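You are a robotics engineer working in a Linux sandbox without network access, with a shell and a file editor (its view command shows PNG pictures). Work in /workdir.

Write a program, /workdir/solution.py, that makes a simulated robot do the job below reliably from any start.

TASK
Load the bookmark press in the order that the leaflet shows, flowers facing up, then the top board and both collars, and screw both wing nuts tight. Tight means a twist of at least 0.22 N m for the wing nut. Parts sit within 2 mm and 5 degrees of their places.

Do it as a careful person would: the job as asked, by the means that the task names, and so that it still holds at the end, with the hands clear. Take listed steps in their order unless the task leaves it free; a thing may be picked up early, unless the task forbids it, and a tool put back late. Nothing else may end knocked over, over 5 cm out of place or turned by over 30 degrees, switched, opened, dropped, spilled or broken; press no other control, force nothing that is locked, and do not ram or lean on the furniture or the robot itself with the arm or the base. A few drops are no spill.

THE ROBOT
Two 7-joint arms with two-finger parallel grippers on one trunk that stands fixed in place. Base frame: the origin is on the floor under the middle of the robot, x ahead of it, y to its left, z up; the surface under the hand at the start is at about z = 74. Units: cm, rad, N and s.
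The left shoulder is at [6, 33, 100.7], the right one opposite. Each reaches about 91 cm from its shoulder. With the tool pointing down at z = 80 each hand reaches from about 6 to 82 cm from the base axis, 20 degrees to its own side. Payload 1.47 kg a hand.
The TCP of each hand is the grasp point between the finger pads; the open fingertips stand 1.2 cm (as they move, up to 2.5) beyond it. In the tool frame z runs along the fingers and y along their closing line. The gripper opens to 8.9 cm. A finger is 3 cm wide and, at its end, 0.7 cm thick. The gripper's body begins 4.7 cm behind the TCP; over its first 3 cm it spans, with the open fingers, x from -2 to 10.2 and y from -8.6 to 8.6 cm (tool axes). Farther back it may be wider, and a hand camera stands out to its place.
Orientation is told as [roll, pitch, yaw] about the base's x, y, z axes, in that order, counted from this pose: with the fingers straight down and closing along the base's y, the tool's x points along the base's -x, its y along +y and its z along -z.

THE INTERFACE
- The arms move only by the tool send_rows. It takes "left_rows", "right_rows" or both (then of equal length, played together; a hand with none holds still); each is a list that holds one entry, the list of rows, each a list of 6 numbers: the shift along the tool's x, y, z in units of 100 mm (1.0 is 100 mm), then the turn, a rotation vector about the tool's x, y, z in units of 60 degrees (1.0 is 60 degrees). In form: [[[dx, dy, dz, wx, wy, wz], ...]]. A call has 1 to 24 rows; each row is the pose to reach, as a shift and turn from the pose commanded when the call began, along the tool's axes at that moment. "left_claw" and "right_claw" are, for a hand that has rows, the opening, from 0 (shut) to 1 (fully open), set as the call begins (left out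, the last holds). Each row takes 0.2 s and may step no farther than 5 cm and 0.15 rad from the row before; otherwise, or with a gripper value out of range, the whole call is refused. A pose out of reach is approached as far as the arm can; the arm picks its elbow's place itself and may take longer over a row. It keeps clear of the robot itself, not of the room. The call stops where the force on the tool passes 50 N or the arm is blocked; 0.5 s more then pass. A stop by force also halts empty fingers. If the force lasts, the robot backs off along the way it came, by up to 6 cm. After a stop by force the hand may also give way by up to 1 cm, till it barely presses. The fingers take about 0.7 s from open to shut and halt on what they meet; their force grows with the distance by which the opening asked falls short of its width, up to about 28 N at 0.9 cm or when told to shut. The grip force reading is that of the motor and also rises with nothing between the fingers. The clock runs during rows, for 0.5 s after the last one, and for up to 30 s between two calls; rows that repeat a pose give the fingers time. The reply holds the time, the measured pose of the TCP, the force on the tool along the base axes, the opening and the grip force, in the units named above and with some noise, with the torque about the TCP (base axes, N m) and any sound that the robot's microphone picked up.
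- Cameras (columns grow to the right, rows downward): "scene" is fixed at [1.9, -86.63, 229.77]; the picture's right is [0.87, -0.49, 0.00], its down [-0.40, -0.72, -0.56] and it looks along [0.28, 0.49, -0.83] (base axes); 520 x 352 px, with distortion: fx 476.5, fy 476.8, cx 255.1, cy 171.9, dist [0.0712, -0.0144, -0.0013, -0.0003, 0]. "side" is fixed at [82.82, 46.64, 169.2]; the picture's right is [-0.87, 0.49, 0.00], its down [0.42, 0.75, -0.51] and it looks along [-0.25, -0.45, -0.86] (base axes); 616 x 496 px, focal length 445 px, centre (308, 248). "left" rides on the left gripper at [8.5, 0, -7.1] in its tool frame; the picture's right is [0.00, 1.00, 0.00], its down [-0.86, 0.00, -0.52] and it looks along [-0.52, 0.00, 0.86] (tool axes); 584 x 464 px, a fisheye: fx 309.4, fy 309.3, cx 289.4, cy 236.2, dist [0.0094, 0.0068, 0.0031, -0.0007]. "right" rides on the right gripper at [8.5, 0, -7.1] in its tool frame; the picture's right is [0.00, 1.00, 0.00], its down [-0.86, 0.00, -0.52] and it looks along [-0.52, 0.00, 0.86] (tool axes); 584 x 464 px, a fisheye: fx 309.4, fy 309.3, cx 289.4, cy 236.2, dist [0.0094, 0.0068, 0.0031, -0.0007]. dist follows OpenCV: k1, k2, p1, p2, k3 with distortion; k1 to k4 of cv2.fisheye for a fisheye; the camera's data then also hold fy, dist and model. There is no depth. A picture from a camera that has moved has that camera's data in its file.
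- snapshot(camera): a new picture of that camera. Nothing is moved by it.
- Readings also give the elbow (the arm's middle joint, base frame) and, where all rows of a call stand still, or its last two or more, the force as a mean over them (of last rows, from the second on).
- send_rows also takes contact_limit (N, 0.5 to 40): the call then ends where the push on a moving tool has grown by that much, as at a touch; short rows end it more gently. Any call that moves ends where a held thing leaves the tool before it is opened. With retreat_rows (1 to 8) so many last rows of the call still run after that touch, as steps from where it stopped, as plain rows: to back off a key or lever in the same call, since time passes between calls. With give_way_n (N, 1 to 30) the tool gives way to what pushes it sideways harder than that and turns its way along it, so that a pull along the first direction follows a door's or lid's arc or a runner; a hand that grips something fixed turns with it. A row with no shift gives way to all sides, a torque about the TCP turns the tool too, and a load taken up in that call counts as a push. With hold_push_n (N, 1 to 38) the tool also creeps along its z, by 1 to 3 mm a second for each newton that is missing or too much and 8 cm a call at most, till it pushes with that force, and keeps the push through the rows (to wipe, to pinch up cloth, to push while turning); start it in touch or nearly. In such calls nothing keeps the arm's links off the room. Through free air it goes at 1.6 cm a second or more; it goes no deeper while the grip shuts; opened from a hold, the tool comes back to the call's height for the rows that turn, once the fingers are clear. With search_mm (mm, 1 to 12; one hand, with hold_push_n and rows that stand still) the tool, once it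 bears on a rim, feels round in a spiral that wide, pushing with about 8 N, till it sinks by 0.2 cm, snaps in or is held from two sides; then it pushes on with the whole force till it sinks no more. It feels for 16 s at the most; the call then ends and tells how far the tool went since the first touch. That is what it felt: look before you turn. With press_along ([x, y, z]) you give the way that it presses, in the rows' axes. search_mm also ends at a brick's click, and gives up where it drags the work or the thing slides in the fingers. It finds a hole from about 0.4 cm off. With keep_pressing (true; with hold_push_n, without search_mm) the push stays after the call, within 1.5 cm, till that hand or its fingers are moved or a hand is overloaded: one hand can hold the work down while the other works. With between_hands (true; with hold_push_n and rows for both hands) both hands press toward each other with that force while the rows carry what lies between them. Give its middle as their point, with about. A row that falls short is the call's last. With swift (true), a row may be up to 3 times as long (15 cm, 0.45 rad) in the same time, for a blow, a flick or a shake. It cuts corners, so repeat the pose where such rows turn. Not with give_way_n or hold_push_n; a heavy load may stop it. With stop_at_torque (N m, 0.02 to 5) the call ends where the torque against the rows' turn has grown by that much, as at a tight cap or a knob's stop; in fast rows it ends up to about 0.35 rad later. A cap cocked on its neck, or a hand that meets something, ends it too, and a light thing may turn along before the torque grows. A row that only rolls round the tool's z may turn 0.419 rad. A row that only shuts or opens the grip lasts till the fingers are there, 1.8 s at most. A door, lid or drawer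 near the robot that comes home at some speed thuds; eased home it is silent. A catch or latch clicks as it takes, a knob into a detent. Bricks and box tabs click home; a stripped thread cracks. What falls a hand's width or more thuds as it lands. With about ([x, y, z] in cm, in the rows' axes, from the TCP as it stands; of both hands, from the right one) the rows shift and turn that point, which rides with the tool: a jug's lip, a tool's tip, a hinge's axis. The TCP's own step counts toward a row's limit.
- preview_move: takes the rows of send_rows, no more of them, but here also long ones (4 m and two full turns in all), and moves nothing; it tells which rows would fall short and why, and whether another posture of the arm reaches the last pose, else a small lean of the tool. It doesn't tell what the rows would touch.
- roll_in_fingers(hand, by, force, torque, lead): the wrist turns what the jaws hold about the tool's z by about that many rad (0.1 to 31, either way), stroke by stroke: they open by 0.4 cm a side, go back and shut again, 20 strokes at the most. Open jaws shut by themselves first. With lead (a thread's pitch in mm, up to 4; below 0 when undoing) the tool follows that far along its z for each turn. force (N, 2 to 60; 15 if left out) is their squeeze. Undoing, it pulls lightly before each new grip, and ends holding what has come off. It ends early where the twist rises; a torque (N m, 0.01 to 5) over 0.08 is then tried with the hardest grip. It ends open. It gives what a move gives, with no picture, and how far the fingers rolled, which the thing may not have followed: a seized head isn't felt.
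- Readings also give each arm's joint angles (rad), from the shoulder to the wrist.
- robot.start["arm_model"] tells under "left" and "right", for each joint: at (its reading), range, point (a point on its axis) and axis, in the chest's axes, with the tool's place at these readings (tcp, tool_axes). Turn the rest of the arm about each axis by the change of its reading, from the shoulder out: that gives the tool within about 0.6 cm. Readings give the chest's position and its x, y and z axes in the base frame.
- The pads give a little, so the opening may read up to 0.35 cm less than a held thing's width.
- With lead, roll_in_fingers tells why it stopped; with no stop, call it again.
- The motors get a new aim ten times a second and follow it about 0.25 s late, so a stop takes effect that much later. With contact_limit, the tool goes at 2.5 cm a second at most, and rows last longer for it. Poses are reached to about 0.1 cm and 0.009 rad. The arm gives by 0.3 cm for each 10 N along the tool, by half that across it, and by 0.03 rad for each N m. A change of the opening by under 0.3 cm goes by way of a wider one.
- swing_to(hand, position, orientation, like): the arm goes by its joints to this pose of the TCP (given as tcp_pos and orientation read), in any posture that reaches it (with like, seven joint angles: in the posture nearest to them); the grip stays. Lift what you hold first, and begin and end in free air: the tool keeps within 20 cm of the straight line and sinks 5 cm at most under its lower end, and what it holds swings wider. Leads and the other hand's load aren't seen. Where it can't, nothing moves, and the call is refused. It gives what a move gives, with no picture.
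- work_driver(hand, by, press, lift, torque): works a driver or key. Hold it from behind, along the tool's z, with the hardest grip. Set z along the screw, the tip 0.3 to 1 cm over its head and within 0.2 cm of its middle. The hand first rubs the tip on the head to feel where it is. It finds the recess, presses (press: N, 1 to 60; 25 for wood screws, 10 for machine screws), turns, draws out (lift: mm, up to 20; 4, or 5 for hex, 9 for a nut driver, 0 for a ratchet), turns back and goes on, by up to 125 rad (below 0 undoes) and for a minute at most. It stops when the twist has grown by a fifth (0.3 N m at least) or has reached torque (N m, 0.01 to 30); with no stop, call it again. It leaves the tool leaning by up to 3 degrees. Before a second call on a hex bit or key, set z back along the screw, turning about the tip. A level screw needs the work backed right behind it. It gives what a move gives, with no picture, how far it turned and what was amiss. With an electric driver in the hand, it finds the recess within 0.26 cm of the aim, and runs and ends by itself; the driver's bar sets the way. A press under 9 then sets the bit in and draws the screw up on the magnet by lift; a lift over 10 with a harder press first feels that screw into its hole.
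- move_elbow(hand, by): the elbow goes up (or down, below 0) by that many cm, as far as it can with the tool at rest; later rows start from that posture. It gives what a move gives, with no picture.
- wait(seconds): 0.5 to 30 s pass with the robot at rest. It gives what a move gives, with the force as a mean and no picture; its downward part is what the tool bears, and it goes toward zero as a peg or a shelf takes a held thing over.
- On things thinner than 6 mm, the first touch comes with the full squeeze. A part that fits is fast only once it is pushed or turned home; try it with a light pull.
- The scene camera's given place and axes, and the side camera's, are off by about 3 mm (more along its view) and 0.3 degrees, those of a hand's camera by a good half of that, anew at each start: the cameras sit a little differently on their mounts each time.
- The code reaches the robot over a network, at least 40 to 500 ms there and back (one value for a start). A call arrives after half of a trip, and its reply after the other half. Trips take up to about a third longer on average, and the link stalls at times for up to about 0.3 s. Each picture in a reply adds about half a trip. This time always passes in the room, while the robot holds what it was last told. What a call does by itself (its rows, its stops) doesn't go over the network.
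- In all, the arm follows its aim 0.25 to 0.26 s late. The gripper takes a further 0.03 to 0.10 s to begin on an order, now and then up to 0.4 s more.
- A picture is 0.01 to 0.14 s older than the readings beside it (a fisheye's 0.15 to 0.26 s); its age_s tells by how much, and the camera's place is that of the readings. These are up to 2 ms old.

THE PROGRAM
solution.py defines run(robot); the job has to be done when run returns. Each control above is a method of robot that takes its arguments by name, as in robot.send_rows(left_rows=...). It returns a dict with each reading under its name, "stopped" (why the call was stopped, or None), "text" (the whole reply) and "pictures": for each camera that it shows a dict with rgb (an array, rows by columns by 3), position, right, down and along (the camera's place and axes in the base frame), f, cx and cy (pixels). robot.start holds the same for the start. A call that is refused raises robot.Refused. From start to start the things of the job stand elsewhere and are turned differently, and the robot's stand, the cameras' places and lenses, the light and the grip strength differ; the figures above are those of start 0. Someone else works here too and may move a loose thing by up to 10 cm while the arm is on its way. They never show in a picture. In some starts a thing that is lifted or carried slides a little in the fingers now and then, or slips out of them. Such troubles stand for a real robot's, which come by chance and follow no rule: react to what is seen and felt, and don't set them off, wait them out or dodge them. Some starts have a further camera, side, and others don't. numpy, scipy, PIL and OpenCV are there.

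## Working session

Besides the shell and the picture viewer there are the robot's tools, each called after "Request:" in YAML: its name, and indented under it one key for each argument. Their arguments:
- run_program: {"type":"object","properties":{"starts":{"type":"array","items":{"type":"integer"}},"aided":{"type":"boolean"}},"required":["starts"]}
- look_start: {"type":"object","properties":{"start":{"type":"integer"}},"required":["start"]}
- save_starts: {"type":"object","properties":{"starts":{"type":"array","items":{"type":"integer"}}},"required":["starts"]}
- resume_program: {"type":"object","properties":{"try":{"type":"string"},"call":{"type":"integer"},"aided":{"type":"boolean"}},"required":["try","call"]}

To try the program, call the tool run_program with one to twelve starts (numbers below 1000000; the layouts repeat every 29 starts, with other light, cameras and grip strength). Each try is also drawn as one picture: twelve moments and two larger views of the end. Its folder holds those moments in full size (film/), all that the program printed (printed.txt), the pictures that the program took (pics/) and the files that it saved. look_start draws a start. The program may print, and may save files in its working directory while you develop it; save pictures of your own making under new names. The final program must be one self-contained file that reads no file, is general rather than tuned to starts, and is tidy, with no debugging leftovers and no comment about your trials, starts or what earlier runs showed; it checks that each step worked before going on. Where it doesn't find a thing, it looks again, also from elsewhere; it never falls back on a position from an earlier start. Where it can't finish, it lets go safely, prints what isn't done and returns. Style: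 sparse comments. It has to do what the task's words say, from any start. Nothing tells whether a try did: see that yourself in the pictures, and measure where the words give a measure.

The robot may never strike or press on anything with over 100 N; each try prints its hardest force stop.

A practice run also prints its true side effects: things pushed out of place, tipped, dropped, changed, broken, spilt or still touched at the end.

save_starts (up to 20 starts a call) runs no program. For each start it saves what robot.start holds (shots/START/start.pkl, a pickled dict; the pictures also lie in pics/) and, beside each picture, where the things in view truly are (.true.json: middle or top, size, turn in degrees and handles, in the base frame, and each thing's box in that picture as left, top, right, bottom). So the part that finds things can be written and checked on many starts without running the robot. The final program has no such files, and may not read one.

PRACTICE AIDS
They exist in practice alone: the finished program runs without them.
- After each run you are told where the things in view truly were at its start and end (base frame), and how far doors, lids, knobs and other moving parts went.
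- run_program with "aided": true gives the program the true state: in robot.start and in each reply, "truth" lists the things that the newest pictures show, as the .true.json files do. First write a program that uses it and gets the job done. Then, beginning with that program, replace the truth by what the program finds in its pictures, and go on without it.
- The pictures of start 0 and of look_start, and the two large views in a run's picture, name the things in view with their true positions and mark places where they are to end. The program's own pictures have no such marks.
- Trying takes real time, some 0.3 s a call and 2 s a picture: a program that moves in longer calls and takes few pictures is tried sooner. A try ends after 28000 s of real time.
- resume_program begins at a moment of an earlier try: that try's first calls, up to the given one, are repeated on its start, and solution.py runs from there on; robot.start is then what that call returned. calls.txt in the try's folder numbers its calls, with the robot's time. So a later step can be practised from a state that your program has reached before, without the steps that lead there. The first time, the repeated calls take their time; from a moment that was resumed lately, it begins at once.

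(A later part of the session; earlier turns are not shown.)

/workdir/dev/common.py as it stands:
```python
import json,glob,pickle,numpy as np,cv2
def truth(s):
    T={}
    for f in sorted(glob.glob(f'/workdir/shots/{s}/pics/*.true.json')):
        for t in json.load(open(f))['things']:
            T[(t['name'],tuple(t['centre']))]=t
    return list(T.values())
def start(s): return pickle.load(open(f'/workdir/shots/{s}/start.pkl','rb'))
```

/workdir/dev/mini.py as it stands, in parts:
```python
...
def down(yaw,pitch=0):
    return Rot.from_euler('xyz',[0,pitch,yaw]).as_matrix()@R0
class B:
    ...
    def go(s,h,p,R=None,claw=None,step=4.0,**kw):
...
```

View /workdir/view/a.png

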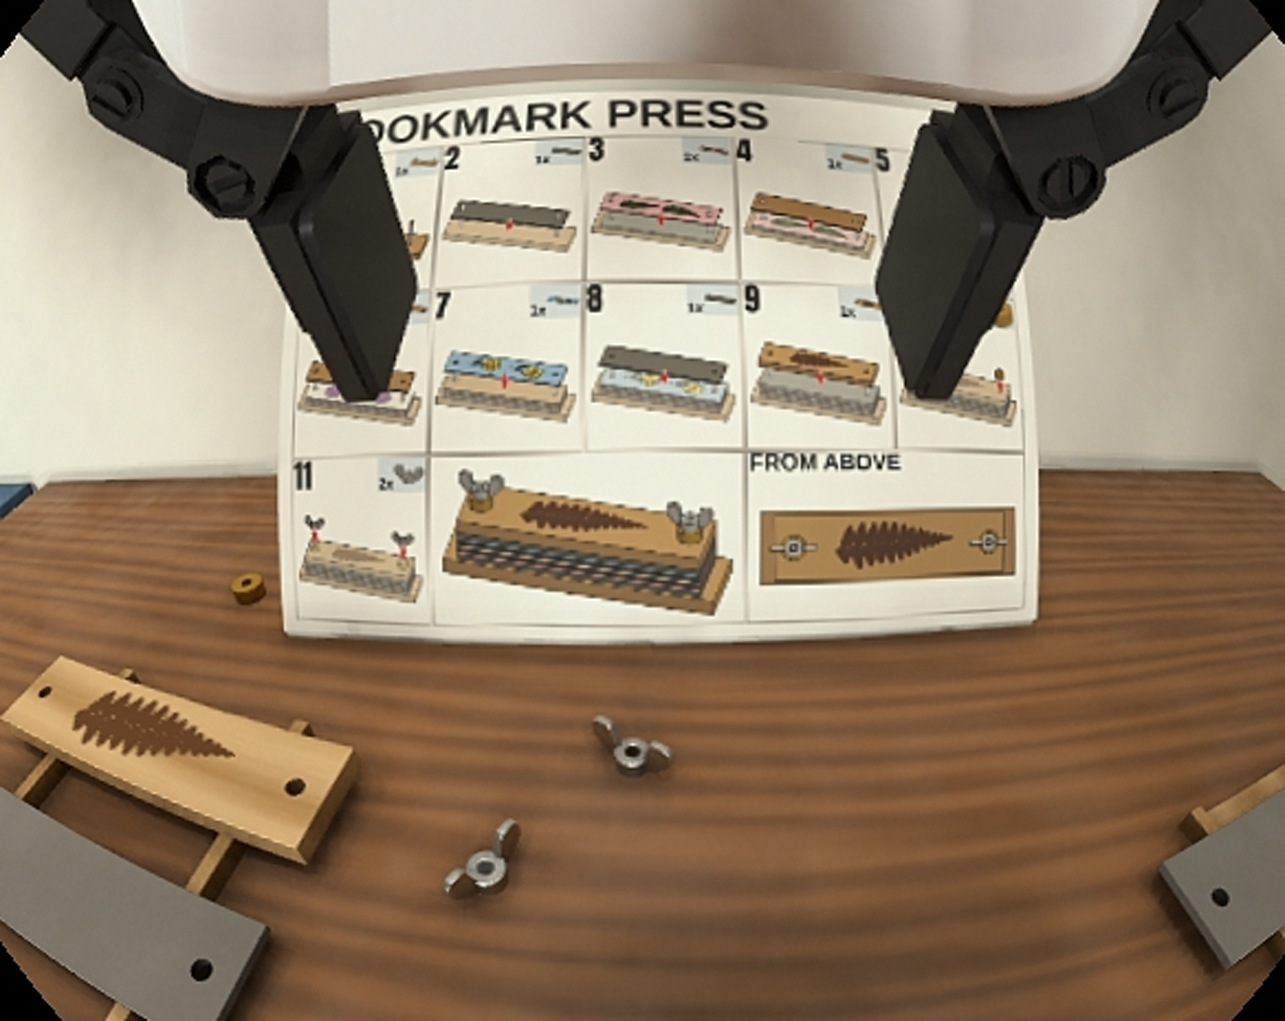

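View /workdir/view/b.png

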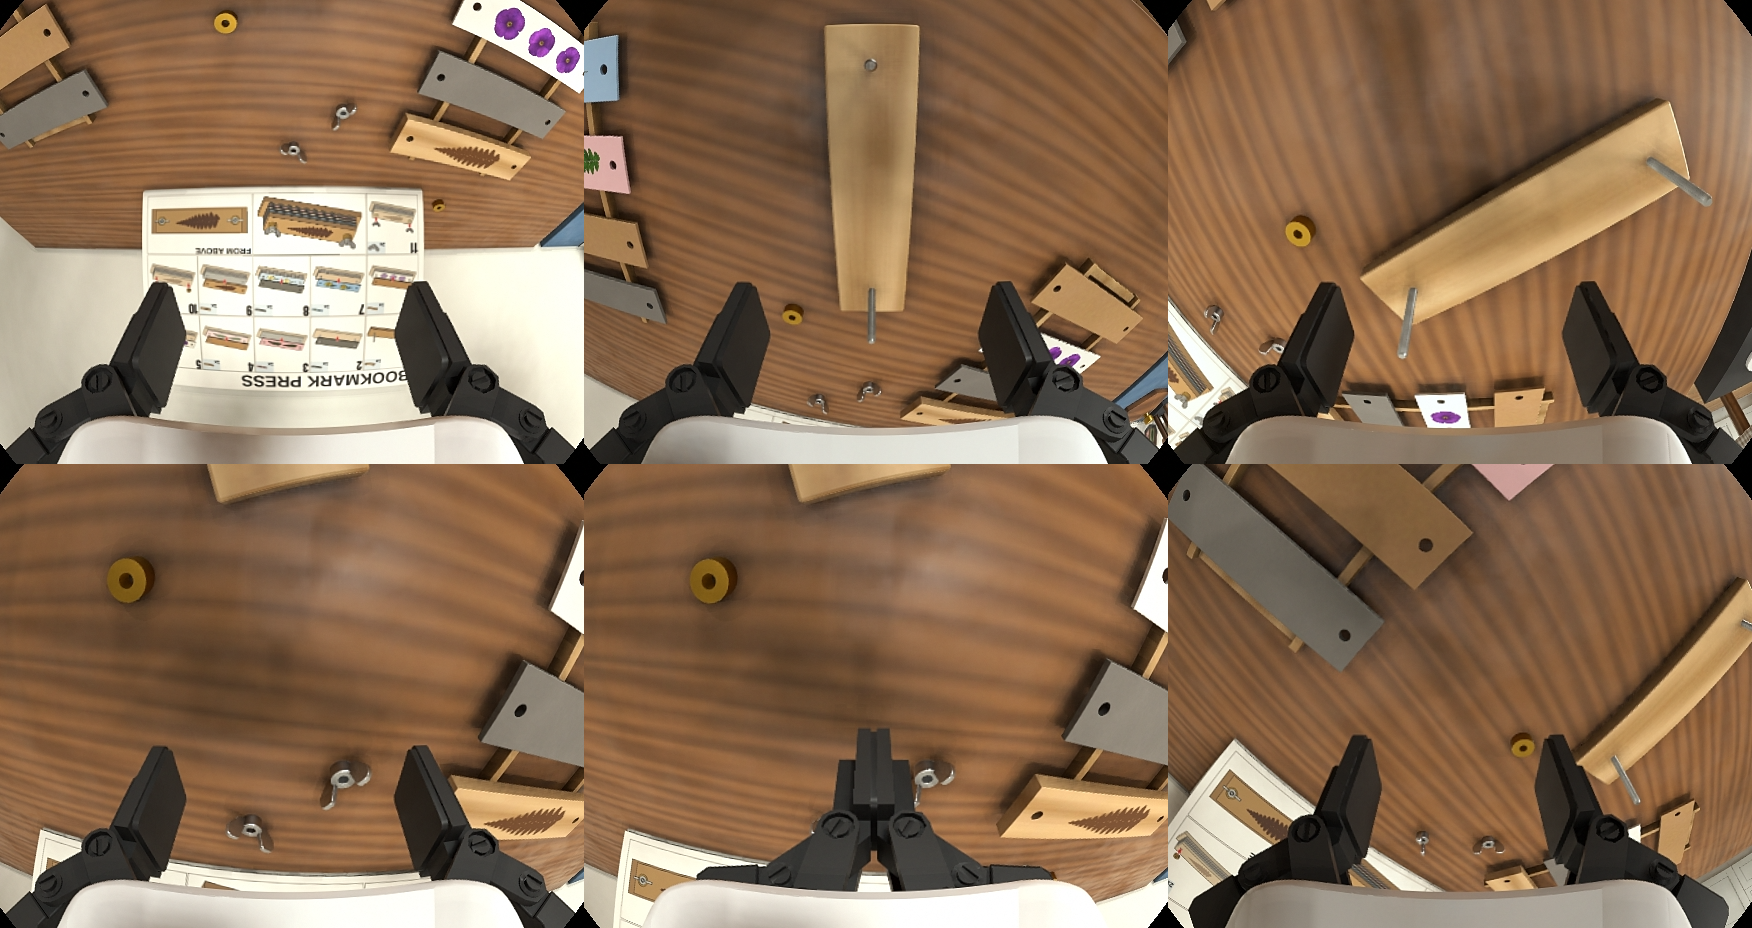

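```bash
cd /workdir; python3 - <<'E'
import sys; sys.path.insert(0,'dev')
from common import *
S={'L':np.array([6,33]),'R':np.array([6,-33])}
for s in range(29):
    T=truth(s); out=[]
    for t in T:
        c=np.array(t['centre'][:2]); a=np.radians(t['yaw']); u=np.array([np.cos(a),np.sin(a)])
        d={h:np.linalg.norm(c-S[h]) for h in S}; h=min(d,key=d.get)
        phi=lambda h:np.degrees(np.arccos(abs(u@(c-S[h]))/d[h]))
        if t['name']=='press base':
            st=[min(np.linalg.norm(c+k*8.8*u-S[h]) for h in S) for k in(1,-1)]
            b='base L%.0f(%.0f) R%.0f(%.0f) studs %.0f %.0f'%(d['L'],phi('L'),d['R'],phi('R'),*st)
        elif t['name']!='layer rest' and d[h]>70.5:
            out.append('%s %s%.1f'%(t['name'][:6],h,d[h])+('(%.0f,t%d)'%(phi(h),t['tilt']) if t['size'][0]>10 else ''))
    print(s,b,'|',', '.join(out))
d=start(5)
for s in range(0,29,4):
    d=start(s)
    for c in('left','right','scene'):
        p=d['pictures'][c]; print(s,c,p['rgb'].shape,p['f'],p['cx'],p['cy'],p.get('fy'),p.get('dist'),p.get('model'),p['position']-(d[c+'_tcp_pos'] if c!='scene' else 0),p['along'])
E
```

```text
0 base L51(58) R52(21) studs 44 57 | brass  L82.5, wing n L77.1
1 base L60(30) R72(29) studs 68 53 | 
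2 base L68(75) R66(45) studs 60 67 | wing n R78.0
3 base L36(10) R59(75) studs 27 44 | wing n R71.9
4 base L45(28) R59(49) studs 38 53 | brass  L72.0, wing n L73.8, wing n L72.1
5 base L57(21) R47(81) studs 46 49 | top bo L82.9(37,t0), wing n R71.5, wing n R73.0
6 base L40(70) R53(20) studs 44 38 | top bo L76.5(83,t0), brass  L70.6, wing n R71.9
7 base L57(0) R66(64) studs 48 66 | top bo L77.7(83,t15), brass  L80.7, wing n L71.4
8 base L49(50) R40(45) studs 35 47 | 
9 base L61(41) R70(79) studs 55 68 | top bo L71.0(63,t0), wing n R74.8, wing n R78.4
10 base L54(32) R66(34) studs 47 62 | top bo L74.0(52,t0)
11 base L67(43) R45(26) studs 53 37 | top bo L76.2(88,t6), wing n R74.3
12 base L59(48) R57(62) studs 53 53 | top bo L78.5(55,t0), brass  R78.5
13 base L64(58) R62(5) studs 69 53 | top bo L80.8(84,t3), brass  R83.3, wing n L75.3, wing n R71.8
14 base L62(58) R45(17) studs 54 37 | top bo L80.8(2,t1), wing n L71.9
15 base L49(52) R43(39) studs 37 51 | 
16 base L49(16) R51(66) studs 55 41 | top bo L75.0(42,t0), brass  L72.8
17 base L65(19) R72(77) studs 74 57 | 
18 base L55(47) R55(26) studs 62 47 | top bo L76.1(36,t1)
19 base L57(34) R46(46) studs 52 40 | felt p R71.4(84,t0), wing n R77.7, wing n R83.8
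20 base L62(54) R57(59) studs 53 57 | wing n L72.1
21 base L52(22) R63(47) studs 60 44 | top bo L74.5(11,t22)
22 base L66(72) R74(52) studs 69 64 | felt p R77.6(72,t0), top bo L85.1(76,t0), wing n L79.9
23 base L52(46) R52(33) studs 45 58 | top bo L76.7(8,t2)
24 base L54(34) R57(38) studs 47 62 | 
25 base L63(62) R61(54) studs 57 59 | 
26 base L50(16) R71(48) studs 42 59 | top bo L80.2(47,t0), wing n L79.7
27 base L63(67) R64(51) studs 60 59 | wing n R70.7
28 base L63(43) R66(76) studs 65 57 | top bo L77.2(71,t0), wing n R74.4
0 left (464, 584, 3) 309.4 289.4 236.2 309.3 [ 0.0094  0.0068  0.0031 -0.0007] fisheye [-8.52 -0.06  7.11] [ 5.178e-01  3.000e-04 -8.555e-01]
0 right (464, 584, 3) 309.4 289.4 236.2 309.3 [ 0.0094  0.0068  0.0031 -0.0007] fisheye [-8.51 -0.04  7.1 ] [ 5.173e-01 -2.000e-04 -8.558e-01]
0 scene (352, 520, 3) 476.5 255.1 171.9 476.8 [ 0.0712 -0.0144 -0.0013 -0.0003  0.    ] radial [  1.9  -86.63 229.77] [ 0.2765  0.4921 -0.8255]
4 left (464, 584, 3) 309.4 289.4 236.2 309.3 [ 0.0094  0.0068  0.0031 -0.0007] fisheye [-8.47 -0.02  7.11] [ 5.171e-01 -7.000e-04 -8.560e-01]
4 right (464, 584, 3) 309.4 289.4 236.2 309.3 [ 0.0094  0.0068  0.0031 -0.0007] fisheye [-8.44  0.04  7.12] [ 5.176e-01 -7.000e-04 -8.556e-01]
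4 scene (352, 520, 3) 317.4 255.1 171.9 317.6 [ 0.0712 -0.0144 -0.0013 -0.0003  0.    ] radial [ 85.28  62.62 159.08] [-0.3672 -0.4871 -0.7924]
8 left (464, 584, 3) 309.4 289.4 236.2 309.3 [ 0.0094  0.0068  0.0031 -0.0007] fisheye [-8.5   0.03  7.1 ] [ 0.5164 -0.001  -0.8564]
8 right (464, 584, 3) 309.4 289.4 236.2 309.3 [ 0.0094  0.0068  0.0031 -0.0007] fisheye [-8.54  0.09  7.1 ] [ 0.5169 -0.002  -0.856 ]
8 scene (352, 520, 3) 421.2 255.1 171.9 421.4 [ 0.0712 -0.0144 -0.0013 -0.0003  0.    ] radial [ 32.01  68.62 151.78] [ 0.1275 -0.69   -0.7125]
12 left (464, 584, 3) 309.4 289.4 236.2 309.3 [ 0.0094  0.0068  0.0031 -0.0007] fisheye [-8.53  0.04  7.07] [ 5.169e-01  3.000e-04 -8.560e-01]
12 right (464, 584, 3) 309.4 289.4 236.2 309.3 [ 0.0094  0.0068  0.0031 -0.0007] fisheye [-8.57  0.04  7.09] [ 5.171e-01  6.000e-04 -8.560e-01]
12 scene (352, 520, 3) 430.5 255.1 171.9 430.7 [ 0.0712 -0.0144 -0.0013 -0.0003  0.    ] radial [  8.06  76.16 143.41] [ 0.5248 -0.6398 -0.5615]
16 left (464, 584, 3) 309.4 289.4 236.2 309.3 [ 0.0094  0.0068  0.0031 -0.0007] fisheye [-8.47  0.04  7.1 ] [ 5.175e-01 -8.000e-04 -8.556e-01]
16 right (464, 584, 3) 309.4 289.4 236.2 309.3 [ 0.0094  0.0068  0.0031 -0.0007] fisheye [-8.46  0.09  7.09] [ 0.5177 -0.001  -0.8556]
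16 scene (352, 520, 3) 476.5 255.1 171.9 476.8 [ 0.0712 -0.0144 -0.0013 -0.0003  0.    ] radial [ 65.1   98.2  188.22] [-0.1063 -0.6376 -0.763 ]
20 left (464, 584, 3) 309.4 289.4 236.2 309.3 [ 0.0094  0.0068  0.0031 -0.0007] fisheye [-8.47 -0.03  7.09] [ 5.179e-01 -3.000e-04 -8.554e-01]
20 right (464, 584, 3) 309.4 289.4 236.2 309.3 [ 0.0094  0.0068  0.0031 -0.0007] fisheye [-8.47  0.06  7.07] [ 0.5184 -0.0011 -0.8551]
20 scene (352, 520, 3) 476.5 255.1 171.9 476.8 [ 0.0712 -0.0144 -0.0013 -0.0003  0.    ] radial [  57.58 -100.9   188.81] [-0.0977  0.6368 -0.7648]
24 left (464, 584, 3) 309.4 289.4 236.2 309.3 [ 0.0094  0.0068  0.0031 -0.0007] fisheye [-8.46 -0.04  7.09] [ 5.172e-01  7.000e-04 -8.558e-01]
24 right (464, 584, 3) 309.4 289.4 236.2 309.3 [ 0.0094  0.0068  0.0031 -0.0007] fisheye [-8.47 -0.02  7.07] [ 5.180e-01  1.000e-04 -8.554e-01]
24 scene (352, 520, 3) 402.8 255.1 171.9 403.0 [ 0.0712 -0.0144 -0.0013 -0.0003  0.    ] radial [ 88.82 -79.17 145.73] [-0.4041  0.6492 -0.6444]
28 left (464, 584, 3) 309.4 289.4 236.2 309.3 [ 0.0094  0.0068  0.0031 -0.0007] fisheye [-8.48  0.03  7.08] [ 0.5163 -0.0017 -0.8564]
28 right (464, 584, 3) 309.4 289.4 236.2 309.3 [ 0.0094  0.0068  0.0031 -0.0007] fisheye [-8.44  0.04  7.12] [ 0.5163 -0.0015 -0.8564]
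28 scene (352, 520, 3) 455.0 255.1 171.9 455.3 [ 0.0712 -0.0144 -0.0013 -0.0003  0.    ] radial [ 10.34 -68.62 154.62] [ 0.4705  0.5525 -0.688 ]
```

```bash
cd /workdir; cat > dev/kin.py <<'E'
import numpy as np
from scipy.spatial.transform import Rotation as Rot
def rot(v): return Rot.from_rotvec(v).as_matrix()
def logR(R): return Rot.from_matrix(R).as_rotvec()
class Kin:
    def __init__(s,start,h):
        m=start['arm_model'][h]; c=np.array(start['chest position']); A=np.array(start['chest axes']).T
        s.at=np.array(m['at']); s.rng=np.array(m['range'])
        s.pt=np.array(m['point'])@A.T+c; s.ax=np.array(m['axis'])@A.T; s.ax/=np.linalg.norm(s.ax,axis=1)[:,None]
        s.tcp=A@m['tcp']+c; s.R=A@np.array(m['tool_axes']).T
    def fk(s,q):
        R=np.eye(3); t=np.zeros(3); P=[];Ax=[]
        for p,a,d in zip(s.pt,s.ax,q-s.at):
            P.append(R@p+t); Ax.append(R@a)
            Ri=rot(a*d); t=t+R@(p-Ri@p); R=R@Ri
        return R@s.tcp+t,R@s.R,np.array(P),np.array(Ax)
    def ik(s,p,R,q,it=60):
        q=np.array(q,float)
        for i in range(it):
            p0,R0,P,A=s.fk(q)
            e=np.r_[(p-p0)/30,logR(R@R0.T)]
            J=np.vstack([np.cross(A,p0-P).T/30,A.T])
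            Ji=J.T@np.linalg.inv(J@J.T+1e-4*np.eye(6))
            n=np.zeros(7); n[2]=-q[2]; n[4]=-q[4]*.3
            d=Ji@e+.3*(n-Ji@J@n)
            q+=d*min(1,.3/np.abs(d).max())
        return q,np.linalg.norm(e)
E
cat dev/mini.py dev/kin.py > solution.py; cat >> solution.py <<'E'
def run(robot):
    b=B(robot)
    K={h:Kin(robot.start,h) for h in('left','right')}
    def swing(h,p,yaw,pitch=0):
        k=K[h]; S=k.pt[0]; az=np.arctan2(p[1]-S[1],p[0]-S[0]); sg=1 if h=='right' else -1
        j7=sg*((az+np.pi-yaw+np.pi)%(2*np.pi)-np.pi)
        q,e=k.ik(np.array(p,float),down(yaw,pitch),[sg*az,0.3,0,1.6,0,1.3,j7])
        t=time.time()
        b.r=robot.swing_to(hand=h,position=list(p),orientation=[0,pitch,yaw],like=list(q))
        print('swing',q.round(3),e,b.r[h+'_joint angles'],b.r[h+'_tcp_pos'],b.r[h+'_orientation'],b.r['time_s'],time.time()-t,b.r['stopped'])
    def w(h):
        for i in range(2):
            b.r=robot.wait(seconds=0.5); print('  wait',b.r[h+'_tcp_pos'],b.r[h+'_orientation'],b.r[h+'_ft_force'],b.r[h+'_joint angles'], (K[h].fk(np.array(b.r[h+'_joint angles']))[0]-b.r[h+'_tcp_pos']).round(2))
    def snap(c,n):
        r=b.snap(c,n); b.r=robot.wait(seconds=0.5); pickle.dump(b.r,open(n+'_r.pkl','wb'))
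    swing('left',[40,50,105],np.pi); w('left')
    swing('right',[50,-20,100],np.pi); w('right')
    snap('right','a0')
    Y=np.radians(-161)
    b.go('right',[45.9,0.6,86],down(Y)); w('right'); snap('right','a1')
    b.go('right',[45.9,0.6,84],down(Y),claw=0.6,step=1); w('right'); snap('right','a2')
    b.go('right',[46.1,0.6,84],down(Y),step=1); w('right')
    b.go('right',[46.1,0.65,84],down(Y+.005),step=1); w('right')
    b.go('right',[45.9,0.6,90],down(Y),claw=1)
    b.go('right',[47,-6,86],down(Y-1.57)); w('right'); snap('right','a3')
    b.go('right',[47,-6,86],down(Y)); w('right'); snap('right','a4')
    b.go('right',[47,-6,86],down(Y+1.57)); w('right'); snap('right','a5')
    b.go('right',[50,-12,80],down(Y+1.57)); w('right')
    for c in(1,.75,.6,.4,.25,.12,0):
        b.go('right',[50,-12,77.5],claw=c); w('right')
        b.go('right',[50,-12,74.5],step=.2,contact_limit=3); print(b.r['text'][:0]); w('right')
    b.go('right',[50,-12,84],claw=1)
    b.go('right',[45,-31.6,82],down(np.radians(-81))); w('right'); snap('right','a6')
    b.go('right',[43,-31.6,79],down(np.radians(-81))); w('right'); snap('right','a7')
    b.go('right',[43,-31.6,82],down(np.radians(-81)))
    b.go('right',[39,-31.6,80],down(np.radians(-171))); w('right'); snap('right','a8')
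    b.go('right',[50,-20,90],down(np.radians(-171)))
    b.go('right',[60.9,-2.5,80],down(np.radians(-120))); w('right'); snap('right','a9')
    b.go('right',[56,-8,78],down(np.radians(-120))); w('right'); snap('right','a10')
    b.go('right',[45,-35,100],down(np.radians(-120)))
    swing('left',[66,9,90],np.radians(160)); w('left')
    b.go('left',[71.4,8.8,79],down(np.radians(146))); w('left'); snap('left','a11')
    b.go('left',[66,12.4,78],down(np.radians(146))); w('left'); snap('left','a12')
    b.go('left',[70,8.8,78],down(np.radians(236))); w('left'); snap('left','a13')
E
```

```text
(no output)
```

Request:
run_program:
  starts: [0]

```text
start 0: the program ran to its end; ended at 192 s after 132 calls; force stops 0; side effects: none; picture: runs/004_start0/film.png
truly, at the start (base frame, cm): press base middle [45.9, 0.6, 77.6], turned -161.0 degrees; felt pad middle [66.6, 26.7, 75.4], turned -99.0 degrees; pink blotter middle [51.1, -30.3, 75.3], turned -81.0 degrees; corrugated card middle [50.4, 29.4, 75.4], turned -99.0 degrees; white blotter middle [58.5, 28.1, 75.3], turned -99.0 degrees; corrugated card middle [59.2, -29.0, 75.4], turned -81.0 degrees; blue blotter middle [43.0, -31.6, 75.3], turned -81.0 degrees; felt pad middle [67.3, -27.6, 75.4], turned -81.0 degrees; top board middle [74.7, 25.4, 75.8], turned -99.0 degrees; brass collar middle [88.3, 27.1, 74.5], turned -155.0 degrees; brass collar middle [60.9, -2.5, 74.5], turned 4.0 degrees; wing nut middle [77.2, 3.5, 75.0], turned 58.0 degrees; wing nut middle [71.4, 8.8, 75.0], turned -34.0 degrees; layer rest middle [62.5, 27.4, 74.6], turned -99.0 degrees; layer rest middle [55.1, -29.6, 74.6], turned -81.0 degrees
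truly, at the end (base frame, cm): press base middle [45.9, 0.6, 77.6], turned -161.0 degrees; felt pad middle [66.6, 26.7, 75.4], turned -99.0 degrees; pink blotter middle [51.1, -30.3, 75.3], turned -81.0 degrees; corrugated card middle [50.4, 29.4, 75.4], turned -99.0 degrees; white blotter middle [58.5, 28.1, 75.3], turned -99.0 degrees; corrugated card middle [59.2, -29.0, 75.4], turned -81.0 degrees; blue blotter middle [43.0, -31.6, 75.3], turned -81.0 degrees; felt pad middle [67.3, -27.6, 75.4], turned -81.0 degrees; top board middle [74.7, 25.4, 75.8], turned -99.0 degrees; brass collar middle [88.3, 27.1, 74.5], turned -155.0 degrees; brass collar middle [60.9, -2.5, 74.5], turned 4.0 degrees; wing nut middle [77.2, 3.5, 75.0], turned 58.0 degrees; wing nut middle [77.3, 9.0, 75.0], turned -44.0 degrees; layer rest middle [62.5, 27.4, 74.6], turned -99.0 degrees; leaflet middle [94.4, 1.9, 87.3], turned -90.0 degrees; layer rest middle [55.1, -29.6, 74.6], turned -81.0 degrees
] [0.0, 0.003, -2.091] [0.0, 0.2, 0.0] [0.148, 0.571, 0.347, 1.868, -0.272, 0.747, -0.407] [-0.06 -0.01 -0.04]
  wait [55.91, -8.01, 78.05] [0.0, 0.003, -2.091] [0.6, -0.4, -0.5] [0.148, 0.571, 0.347, 1.868, -0.272, 0.747, -0.407] [-0.06 -0.01 -0.04]
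snap a10 real 2.4 ['stopped', 'text', 'taken', 'pictures']
go right [ 45 -35 100] -> [ 45.19 -34.9  100.24] [0.002, 0.003, -2.091] None J [-0.248, -0.288, 0.176, 2.229, 0.058, 1.194, -1.148] F [-0.9, 0.7, -0.2] op 8.85 0.0 [] t 166.0 real 2.3
swing [ 0.38   0.673 -0.     1.283 -0.     1.186  0.031] 3.892443579760969e-10 [0.37, 0.667, 0.014, 1.29, -0.014, 1.182, 0.037] [66.01, 9.15, 90.08] [-0.003, 0.003, 2.793] 169.0 2.310709238052368 None
  wait [66.0, 9.14, 90.08] [-0.003, 0.003, 2.793] [-0.4, -0.2, -0.8] [0.37, 0.668, 0.014, 1.29, -0.014, 1.182, 0.038] [-0.01  0.01 -0.06]
  wait [66.0, 9.14, 90.08] [-0.003, 0.003, 2.793] [-0.6, 0.4, 0.4] [0.37, 0.668, 0.014, 1.29, -0.014, 1.182, 0.038] [-0.01  0.01 -0.06]
go left [71.4  8.8 79. ] -> [71.33  8.57 78.82] [0.005, 0.0, 2.55] None J [0.328, 1.038, 0.056, 0.972, -0.049, 1.134, -0.216] F [0.2, -0.2, 0.6] op 8.85 0.1 [] t 174.1 real 2.1
  wait [71.33, 8.58, 78.82] [0.005, 0.0, 2.55] [-0.5, -0.4, 0.4] [0.328, 1.038, 0.056, 0.972, -0.049, 1.134, -0.216] [ 0.   -0.05  0.04]
  wait [71.33, 8.57, 78.82] [0.005, 0.0, 2.55] [-0.7, 0.7, -0.1] [0.328, 1.038, 0.056, 0.972, -0.049, 1.134, -0.216] [ 0.   -0.04  0.04]
snap a11 real 2.2 ['stopped', 'text', 'taken', 'pictures']
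go left [66.  12.4 78. ] -> [66.05 12.58 77.98] [-0.002, -0.002, 2.55] None J [0.286, 0.775, 0.056, 1.47, -0.052, 0.899, -0.232] F [0.2, 0.2, -0.1] op 8.85 0.0 [] t 179.9 real 1.4
  wait [66.06, 12.54, 78.01] [-0.003, 0.0, 2.55] [-0.2, -0.4, 0.5] [0.288, 0.775, 0.054, 1.47, -0.054, 0.899, -0.23] [-0.02  0.03 -0.03]
  wait [66.06, 12.54, 78.01] [-0.003, 0.0, 2.55] [0.4, 0.8, 0.0] [0.288, 0.775, 0.054, 1.47, -0.054, 0.899, -0.23] [-0.02  0.03 -0.03]
snap a12 real 2.0 ['stopped', 'text', 'taken', 'pictures']
go left [70.   8.8 78. ] -> [69.96  8.71 78.1 ] [0.0, -0.003, -2.168] None J [0.492, 0.986, -0.223, 1.107, 0.215, 1.07, 1.237] F [-0.2, 0.0, -0.1] op 8.85 0.1 [] t 187.8 real 2.5
  wait [69.97, 8.7, 78.07] [0.0, -0.003, -2.17] [0.1, 0.4, 0.0] [0.492, 0.988, -0.222, 1.105, 0.215, 1.072, 1.236] [-0.05 -0.05 -0.03]
  wait [69.97, 8.7, 78.07] [0.0, -0.003, -2.17] [0.0, -0.6, -0.5] [0.492, 0.988, -0.222, 1.105, 0.215, 1.072, 1.236] [-0.05 -0.05 -0.03]
snap a13 real 2.6 ['stopped', 'text', 'taken', 'pictures']
```

```bash
cd /workdir; grep -v '^snap' runs/004_start0/printed.txt | cut -c1-210 | awk '!/wait/ || (++n%2==0)' | head -90; python3 - <<'E'
import cv2,numpy as np,pickle
def f(n):
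    r=pickle.load(open(f'/workdir/runs/004_start0/{n}.pkl','rb')); return list(r['pictures'].values())[0]['rgb'][:,:,::-1]
cv2.imwrite('view/a.png',np.vstack([np.hstack([f('a0'),f('a1'),f('a2')]),np.hstack([f('a3'),f('a4'),f('a5')])]))
cv2.imwrite('view/b.png',np.vstack([np.hstack([f('a7'),f('a8'),f('a10')]),np.hstack([f('a11'),f('a12'),f('a13')])]))
E
```

```text
swing [-0.464 -0.335 -0.     2.14   0.     1.337 -0.464] 2.334571135973399e-10 [-0.456, -0.335, -0.007, 2.14, 0.0, 1.337, -0.459] [40.0, 49.97, 104.95] [0.003, 0.0, -3.136] 3.6 3.445158004760742 None
  wait [40.02, 49.96, 104.96] [0.002, 0.0, -3.14] [0.6, 0.3, -0.1] [-0.456, -0.335, -0.007, 2.14, 0.0, 1.337, -0.459] [0.   0.   0.04]
swing [ 0.287 -0.056 -0.     2.008  0.     1.189  0.287] 2.9681373446778256e-10 [0.405, -0.056, -0.113, 2.007, -0.012, 1.189, 0.298] [50.04, -19.99, 100.01] [0.003, 0.002, 3.138] 10.2 4.288245916366577 None
  wait [50.02, -19.98, 100.02] [0.003, 0.002, 3.14] [1.1, -0.1, -0.5] [0.405, -0.056, -0.113, 2.009, -0.012, 1.189, 0.298] [-0.03 -0.04 -0.06]
go right [45.9  0.6 86. ] -> [45.89  0.66 85.91] [-0.002, 0.002, -2.808] None J [0.611, 0.298, 0.096, 1.988, -0.037, 0.855, 0.393] F [0.9, 0.5, -0.1] op 8.87 0.1 [] t 17.1 real 1.8
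  wait [45.9, 0.62, 85.93] [-0.002, 0.002, -2.808] [-0.8, -0.8, 0.3] [0.609, 0.297, 0.096, 1.99, -0.035, 0.853, 0.393] [ 0.03 -0.02 -0.  ]
go right [45.9  0.6 84. ] -> [45.92  0.58 84.08] [-0.002, 0.0, -2.808] None J [0.609, 0.33, 0.094, 2.004, -0.04, 0.812, 0.394] F [-0.7, -0.5, -0.4] op 5.28 0.0 [] t 22.8 real 1.2
  wait [45.91, 0.57, 84.08] [-0.002, 0.0, -2.808] [0.2, 0.6, 1.0] [0.609, 0.33, 0.094, 2.004, -0.04, 0.812, 0.394] [ 0.   -0.09 -0.09]
go right [46.1  0.6 84. ] -> [46.07  0.62 84.  ] [-0.002, 0.0, -2.808] None J [0.609, 0.335, 0.094, 1.998, -0.04, 0.812, 0.393] F [-0.6, 0.4, -1.1] op 5.28 0.0 [] t 28.2 real 1.0
  wait [46.13, 0.59, 84.0] [-0.002, 0.0, -2.808] [0.1, -0.8, 0.1] [0.607, 0.335, 0.094, 1.997, -0.04, 0.812, 0.391] [ 0.01 -0.05 -0.01]
go right [46.1   0.65 84.  ] -> [46.06  0.72 84.  ] [-0.002, 0.0, -2.808] None J [0.609, 0.337, 0.094, 1.993, -0.04, 0.812, 0.394] F [0.4, 0.0, 0.0] op 5.28 0.1 [] t 32.0 real 1.0
  wait [46.06, 0.71, 84.0] [-0.002, 0.0, -2.808] [-1.5, 0.6, 0.1] [0.609, 0.337, 0.094, 1.993, -0.04, 0.812, 0.394] [ 0.12 -0.01  0.04]
go right [45.9  0.6 90. ] -> [45.85  0.64 89.98] [0.003, -0.005, -2.808] None J [0.606, 0.244, 0.103, 1.934, -0.033, 0.972, 0.391] F [0.8, 0.6, -0.4] op 8.88 0.1 [] t 36.0 real 1.8
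go right [47 -6 86] -> [46.91 -6.14 86.09] [0.0, 0.002, 1.901] None J [0.663, 0.201, -0.084, 2.119, 0.021, 0.824, 1.808] F [0.4, -0.5, 0.2] op 8.88 0.0 [] t 39.4 real 2.4
  wait [46.94, -6.15, 86.08] [0.0, 0.002, 1.901] [0.7, 0.2, 0.4] [0.661, 0.201, -0.084, 2.119, 0.021, 0.824, 1.806] [-0.   -0.09 -0.04]
go right [47 -6 86] -> [47.08 -5.94 85.97] [0.0, 0.005, -2.812] None J [0.503, 0.208, 0.084, 2.114, -0.026, 0.817, 0.272] F [0.5, -1.2, 0.8] op 8.88 0.1 [] t 47.2 real 2.5
  wait [47.09, -5.94, 85.97] [0.0, 0.005, -2.813] [0.0, -0.3, 0.1] [0.503, 0.208, 0.084, 2.114, -0.026, 0.817, 0.274] [-0.04  0.05 -0.03]
go right [47 -6 86] -> [47.01 -5.96 86.02] [0.0, 0.002, -1.237] None J [0.337, 0.213, 0.255, 2.112, -0.072, 0.824, -1.271] F [0.4, 0.1, 0.1] op 8.88 0.0 [] t 54.9 real 2.8
  wait [47.01, -5.96, 86.01] [0.0, 0.002, -1.239] [-0.4, -0.4, -0.5] [0.337, 0.213, 0.255, 2.112, -0.072, 0.824, -1.269] [-0.01  0.02 -0.01]
go right [ 50 -12  80] -> [ 49.74 -11.98  79.9 ] [0.0, 0.002, -1.239] None J [0.305, 0.312, 0.143, 2.176, -0.07, 0.656, -1.405] F [-0.7, -0.7, 0.4] op 8.88 0.1 [] t 60.8 real 1.3
  wait [49.73, -11.95, 79.93] [0.0, 0.002, -1.239] [-0.2, 0.1, -0.5] [0.307, 0.312, 0.143, 2.176, -0.07, 0.656, -1.405] [0.04 0.03 0.01]
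go right [ 50.  -12.   77.5] -> [ 50.11 -12.02  77.45] [0.0, 0.0, -1.237] None J [0.307, 0.375, 0.136, 2.171, -0.087, 0.599, -1.398] F [-0.1, 0.4, -0.2] op 8.88 0.0 [] t 64.6 real 1.0
  wait [50.1, -12.03, 77.46] [0.0, 0.002, -1.239] [0.3, -0.3, -0.1] [0.307, 0.375, 0.136, 2.171, -0.086, 0.599, -1.398] [0.02 0.   0.03]
go right [ 50.  -12.   74.5] -> [ 50.07 -12.02  75.22] [0.0, 0.0, -1.239] stopped in row 14 (right hand): the force on the tool changed by as much as was asked; the commanded pose now lies on the row's line, as

  wait [50.07, -12.02, 75.22] [0.0, 0.0, -1.239] [0.7, 0.6, 0.1] [0.312, 0.429, 0.129, 2.171, -0.101, 0.546, -1.388] [0.05 0.01 0.04]
go right [ 50.  -12.   77.5] -> [ 50.11 -11.95  77.44] [0.0, 0.002, -1.239] None J [0.304, 0.377, 0.14, 2.169, -0.089, 0.6, -1.395] F [-1.1, -0.6, -0.2] op 6.65 0.0 [] t 74.6 real 1.7
  wait [50.12, -11.94, 77.44] [0.0, 0.0, -1.239] [0.4, -0.4, 0.3] [0.304, 0.377, 0.14, 2.169, -0.091, 0.6, -1.395] [ 0.02 -0.04  0.02]
go right [ 50.  -12.   74.5] -> [ 50.07 -12.01  75.96] [0.0, 0.0, -1.239] stopped in row 10 (right hand): the force on the tool changed by as much as was asked; the commanded pose now lies on the row's line, as

  wait [50.02, -12.02, 75.94] [0.0, 0.0, -1.239] [0.4, 0.2, -0.5] [0.305, 0.41, 0.136, 2.175, -0.099, 0.562, -1.388] [ 0.01 -0.06  0.01]
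go right [ 50.  -12.   77.5] -> [ 49.91 -12.02  77.48] [0.0, 0.002, -1.239] None J [0.3, 0.372, 0.145, 2.176, -0.091, 0.597, -1.393] F [-0.2, 0.0, 0.7] op 5.32 0.0 [] t 83.8 real 1.0
  wait [49.92, -12.01, 77.47] [0.0, 0.0, -1.239] [0.2, -0.2, 0.4] [0.3, 0.372, 0.145, 2.176, -0.091, 0.599, -1.393] [0.01 0.01 0.02]
go right [ 50.  -12.   74.5] -> [ 50.01 -12.07  76.24] [0.0, 0.0, -1.239] stopped in row 8 (right hand): the force on the tool changed by as much as was asked; the commanded pose now lies on the row's line, as 

  wait [50.05, -11.98, 76.22] [0.0, 0.0, -1.239] [-0.2, -0.7, 0.3] [0.304, 0.405, 0.14, 2.173, -0.101, 0.571, -1.386] [-0.07  0.01 -0.03]
go right [ 50.  -12.   77.5] -> [ 49.95 -12.11  77.58] [0.0, 0.002, -1.239] None J [0.295, 0.37, 0.147, 2.178, -0.093, 0.6, -1.395] F [0.5, 0.2, 0.4] op 3.63 0.1 [] t 92.5 real 1.0
  wait [49.96, -12.11, 77.58] [0.0, 0.0, -1.239] [-0.3, -0.2, 0.2] [0.295, 0.37, 0.147, 2.176, -0.093, 0.6, -1.395] [ 0.06 -0.02  0.  ]
go right [ 50.  -12.   74.5] -> [ 49.98 -11.99  76.43] [0.0, 0.0, -1.239] stopped in row 8 (right hand): the force on the tool changed by as much as was asked; the commanded pose now lies on the row's line, as 

  wait [49.98, -11.99, 76.43] [0.0, 0.0, -1.239] [0.2, 0.0, -0.9] [0.3, 0.398, 0.143, 2.175, -0.101, 0.574, -1.386] [ 0.03 -0.03  0.02]
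go right [ 50.  -12.   77.5] -> [ 49.96 -12.    77.5 ] [0.0, 0.0, -1.237] None J [0.295, 0.374, 0.15, 2.175, -0.094, 0.599, -1.391] F [-0.9, 0.0, -0.7] op 2.21 0.1 [] t 101.4 real 1.0
  wait [49.96, -12.0, 77.49] [0.0, 0.0, -1.239] [0.6, -0.2, -0.8] [0.295, 0.374, 0.15, 2.175, -0.094, 0.599, -1.389] [-0.02  0.01 -0.05]
go right [ 50.  -12.   74.5] -> [ 50.09 -11.98  76.52] [0.0, 0.0, -1.239] stopped in row 7 (right hand): the force on the tool changed by as much as was asked; the commanded pose now lies on the row's line, as 

  wait [50.1, -11.97, 76.52] [0.0, 0.0, -1.239] [0.6, -0.5, -0.5] [0.297, 0.4, 0.147, 2.171, -0.103, 0.578, -1.386] [-0.06  0.01 -0.05]
go right [ 50.  -12.   77.5] -> [ 49.83 -12.06  77.49] [0.0, 0.0, -1.239] None J [0.293, 0.37, 0.152, 2.18, -0.096, 0.597, -1.389] F [0.5, -0.8, -0.9] op 1.08 0.0 [] t 109.9 real 1.1
  wait [49.84, -12.05, 77.48] [0.0, 0.0, -1.239] [-0.3, 0.6, 0.5] [0.293, 0.37, 0.152, 2.18, -0.096, 0.597, -1.389] [0.01 0.01 0.01]
go right [ 50.  -12.   74.5] -> [ 50.03 -12.07  76.52] [0.0, 0.0, -1.239] stopped in row 7 (right hand): the force on the tool changed by as much as was asked; the commanded pose now lies on the row's line, as 

  wait [49.95, -12.02, 76.53] [0.0, 0.0, -1.239] [0.3, -0.3, -0.3] [0.295, 0.396, 0.148, 2.176, -0.103, 0.576, -1.384] [ 0.02 -0.02 -0.02]
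go right [ 50.  -12.   77.5] -> [ 50.   -11.96  77.44] [0.0, 0.0, -1.239] None J [0.291, 0.375, 0.154, 2.173, -0.098, 0.599, -1.388] F [-0.4, -0.2, -0.5] op 0.0 22.2 [] t 118.5 real 1.0
  wait [50.01, -11.96, 77.44] [0.0, 0.0, -1.239] [-0.2, 0.1, -0.8] [0.291, 0.375, 0.154, 2.173, -0.098, 0.599, -1.388] [ 0.01 -0.    0.03]
go right [ 50.  -12.   74.5] -> [ 49.98 -12.05  76.46] [0.0, 0.0, -1.239] stopped in row 7 (right hand): the force on the tool changed by as much as was asked; the commanded pose now lies on the row's line, as 

  wait [49.98, -12.04, 76.46] [0.0, 0.0, -1.239] [-0.1, -0.6, -0.2] [0.293, 0.398, 0.15, 2.175, -0.105, 0.574, -1.384] [0.03 0.03 0.01]
go right [ 50 -12  84] -> [ 50.09 -12.19  83.93] [-0.002, -0.005, -1.239] None J [0.271, 0.237, 0.178, 2.143, -0.068, 0.768, -1.41] F [0.9, -0.5, 0.4] op 8.85 0.1 [] t 127.2 real 1.2
go right [ 45.  -31.6  82. ] -> [ 45.07 -31.37  82.09] [0.003, 0.004, -1.414] None J [0.031, -0.003, 0.009, 2.522, 0.009, 0.62, -1.695] F [-0.4, 0.0, 0.3] op 8.85 0.1 [] t 129.4 real 2.5
  wait [45.07, -31.36, 82.09] [0.003, 0.004, -1.412] [0.2, -0.1, -0.4] [0.031, -0.003, 0.009, 2.522, 0.007, 0.621, -1.695] [-0.04 -0.03 -0.06]
go right [ 43.  -31.6  79. ] -> [ 42.83 -31.49  79.22] [-0.007, 0.002, -1.412] None J [0.031, 0.019, 0.009, 2.606, 0.002, 0.525, -1.689] F [0.2, 0.4, -0.1] op 8.85 0.1 [] t 134.9 real 1.1
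  wait [42.84, -31.49, 79.22] [-0.007, 0.002, -1.412] [-0.2, -0.5, -0.4] [0.031, 0.019, 0.009, 2.606, 0.002, 0.525, -1.689] [-0.02 -0.03 -0.03]
go right [ 43.  -31.6  82. ] -> [ 43.   -31.71  81.89] [0.0, -0.003, -1.412] None J [0.03, -0.059, 0.007, 2.592, -0.005, 0.609, -1.688] F [-0.4, 0.2, -0.8] op 8.85 0.1 [] t 140.4 real 1.0
go right [ 39.  -31.6  80. ] -> [ 39.04 -31.59  79.83] [0.0, 0.002, -2.989] None J [-0.051, -0.12, 0.098, 2.744, 0.024, 0.515, -0.127] F [0.0, 0.7, 1.5] op 8.85 0.1 [] t 144.0 real 2.3
  wait [39.03, -31.58, 79.82] [0.0, 0.001, -2.988] [-0.3, 0.1, -0.1] [-0.051, -0.12, 0.098, 2.744, 0.024, 0.515, -0.129] [-0.02 -0.   -0.02]
go right [ 50 -20  90] -> [ 50.   -19.9   89.96] [0.0, 0.001, -2.988] None J [0.061, 0.047, 0.23, 2.194, -0.014, 0.901, 0.147] F [0.3, 0.2, 0.0] op 8.85 0.1 [] t 150.3 real 1.6
go right [60.9 -2.5 80. ] -> [60.94 -2.62 80.06] [-0.002, -0.002, -2.096] None J [0.25, 0.75, 0.337, 1.494, -0.279, 0.948, -0.38] F [-0.1, 0.5, 0.0] op 8.85 0.0 [] t 152.9 real 2.0
  wait [60.9, -2.61, 80.02] [-0.002, -0.002, -2.096] [0.7, 1.0, -0.1] [0.25, 0.75, 0.337, 1.496, -0.279, 0.946, -0.379] [-0.07  0.07 -0.04]
go right [56 -8 78] -> [55.89 -8.04 78.04] [0.0, 0.003, -2.091] None J [0.147, 0.571, 0.347, 1.869, -0.272, 0.745, -0.407] F [-0.2, -0.4, -0.3] op 8.85 0.0 [] t 158.7 real 1.3
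  wait [55.91, -8.01, 78.05] [0.0, 0.003, -2.091] [0.6, -0.4, -0.5] [0.148, 0.571, 0.347, 1.868, -0.272, 0.747, -0.407] [-0.06 -0.01 -0.04]
go right [ 45 -35 100] -> [ 45.19 -34.9  100.24] [0.002, 0.003, -2.091] None J [-0.248, -0.288, 0.176, 2.229, 0.058, 1.194, -1.148] F [-0.9, 0.7, -0.2] op 8.85 0.0 [] t 166.0 real 2.3
swing [ 0.38   0.673 -0.     1.283 -0.     1.186  0.031] 3.892443579760969e-10 [0.37, 0.667, 0.014, 1.29, -0.014, 1.182, 0.037] [66.01, 9.15, 90.08] [-0.003, 0.003, 2.793] 169.0 2.310709238052368 None
  wait [66.0, 9.14, 90.08] [-0.003, 0.003, 2.793] [-0.6, 0.4, 0.4] [0.37, 0.668, 0.014, 1.29, -0.014, 1.182, 0.038] [-0.01  0.01 -0.06]
go left [71.4  8.8 79. ] -> [71.33  8.57 78.82] [0.005, 0.0, 2.55] None J [0.328, 1.038, 0.056, 0.972, -0.049, 1.134, -0.216] F [0.2, -0.2, 0.6] op 8.85 0.1 [] t 174.1 real 2.1
  wait [71.33, 8.57, 78.82] [0.005, 0.0, 2.55] [-0.7, 0.7, -0.1] [0.328, 1.038, 0.056, 0.972, -0.049, 1.134, -0.216] [ 0.   -0.04  0.04]
go left [66.  12.4 78. ] -> [66.05 12.58 77.98] [-0.002, -0.002, 2.55] None J [0.286, 0.775, 0.056, 1.47, -0.052, 0.899, -0.232] F [0.2, 0.2, -0.1] op 8.85 0.0 [] t 179.9 real 1.4
  wait [66.06, 12.54, 78.01] [-0.003, 0.0, 2.55] [0.4, 0.8, 0.0] [0.288, 0.775, 0.054, 1.47, -0.054, 0.899, -0.23] [-0.02  0.03 -0.03]
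go left [70.   8.8 78. ] -> [69.96  8.71 78.1 ] [0.0, -0.003, -2.168] None J [0.492, 0.986, -0.223, 1.107, 0.215, 1.07, 1.237] F [-0.2, 0.0, -0.1] op 8.85 0.1 [] t 187.8 real 2.5
  wait [69.97, 8.7, 78.07] [0.0, -0.003, -2.17] [0.0, -0.6, -0.5] [0.492, 0.988, -0.222, 1.105, 0.215, 1.072, 1.236] [-0.05 -0.05 -0.03]
```

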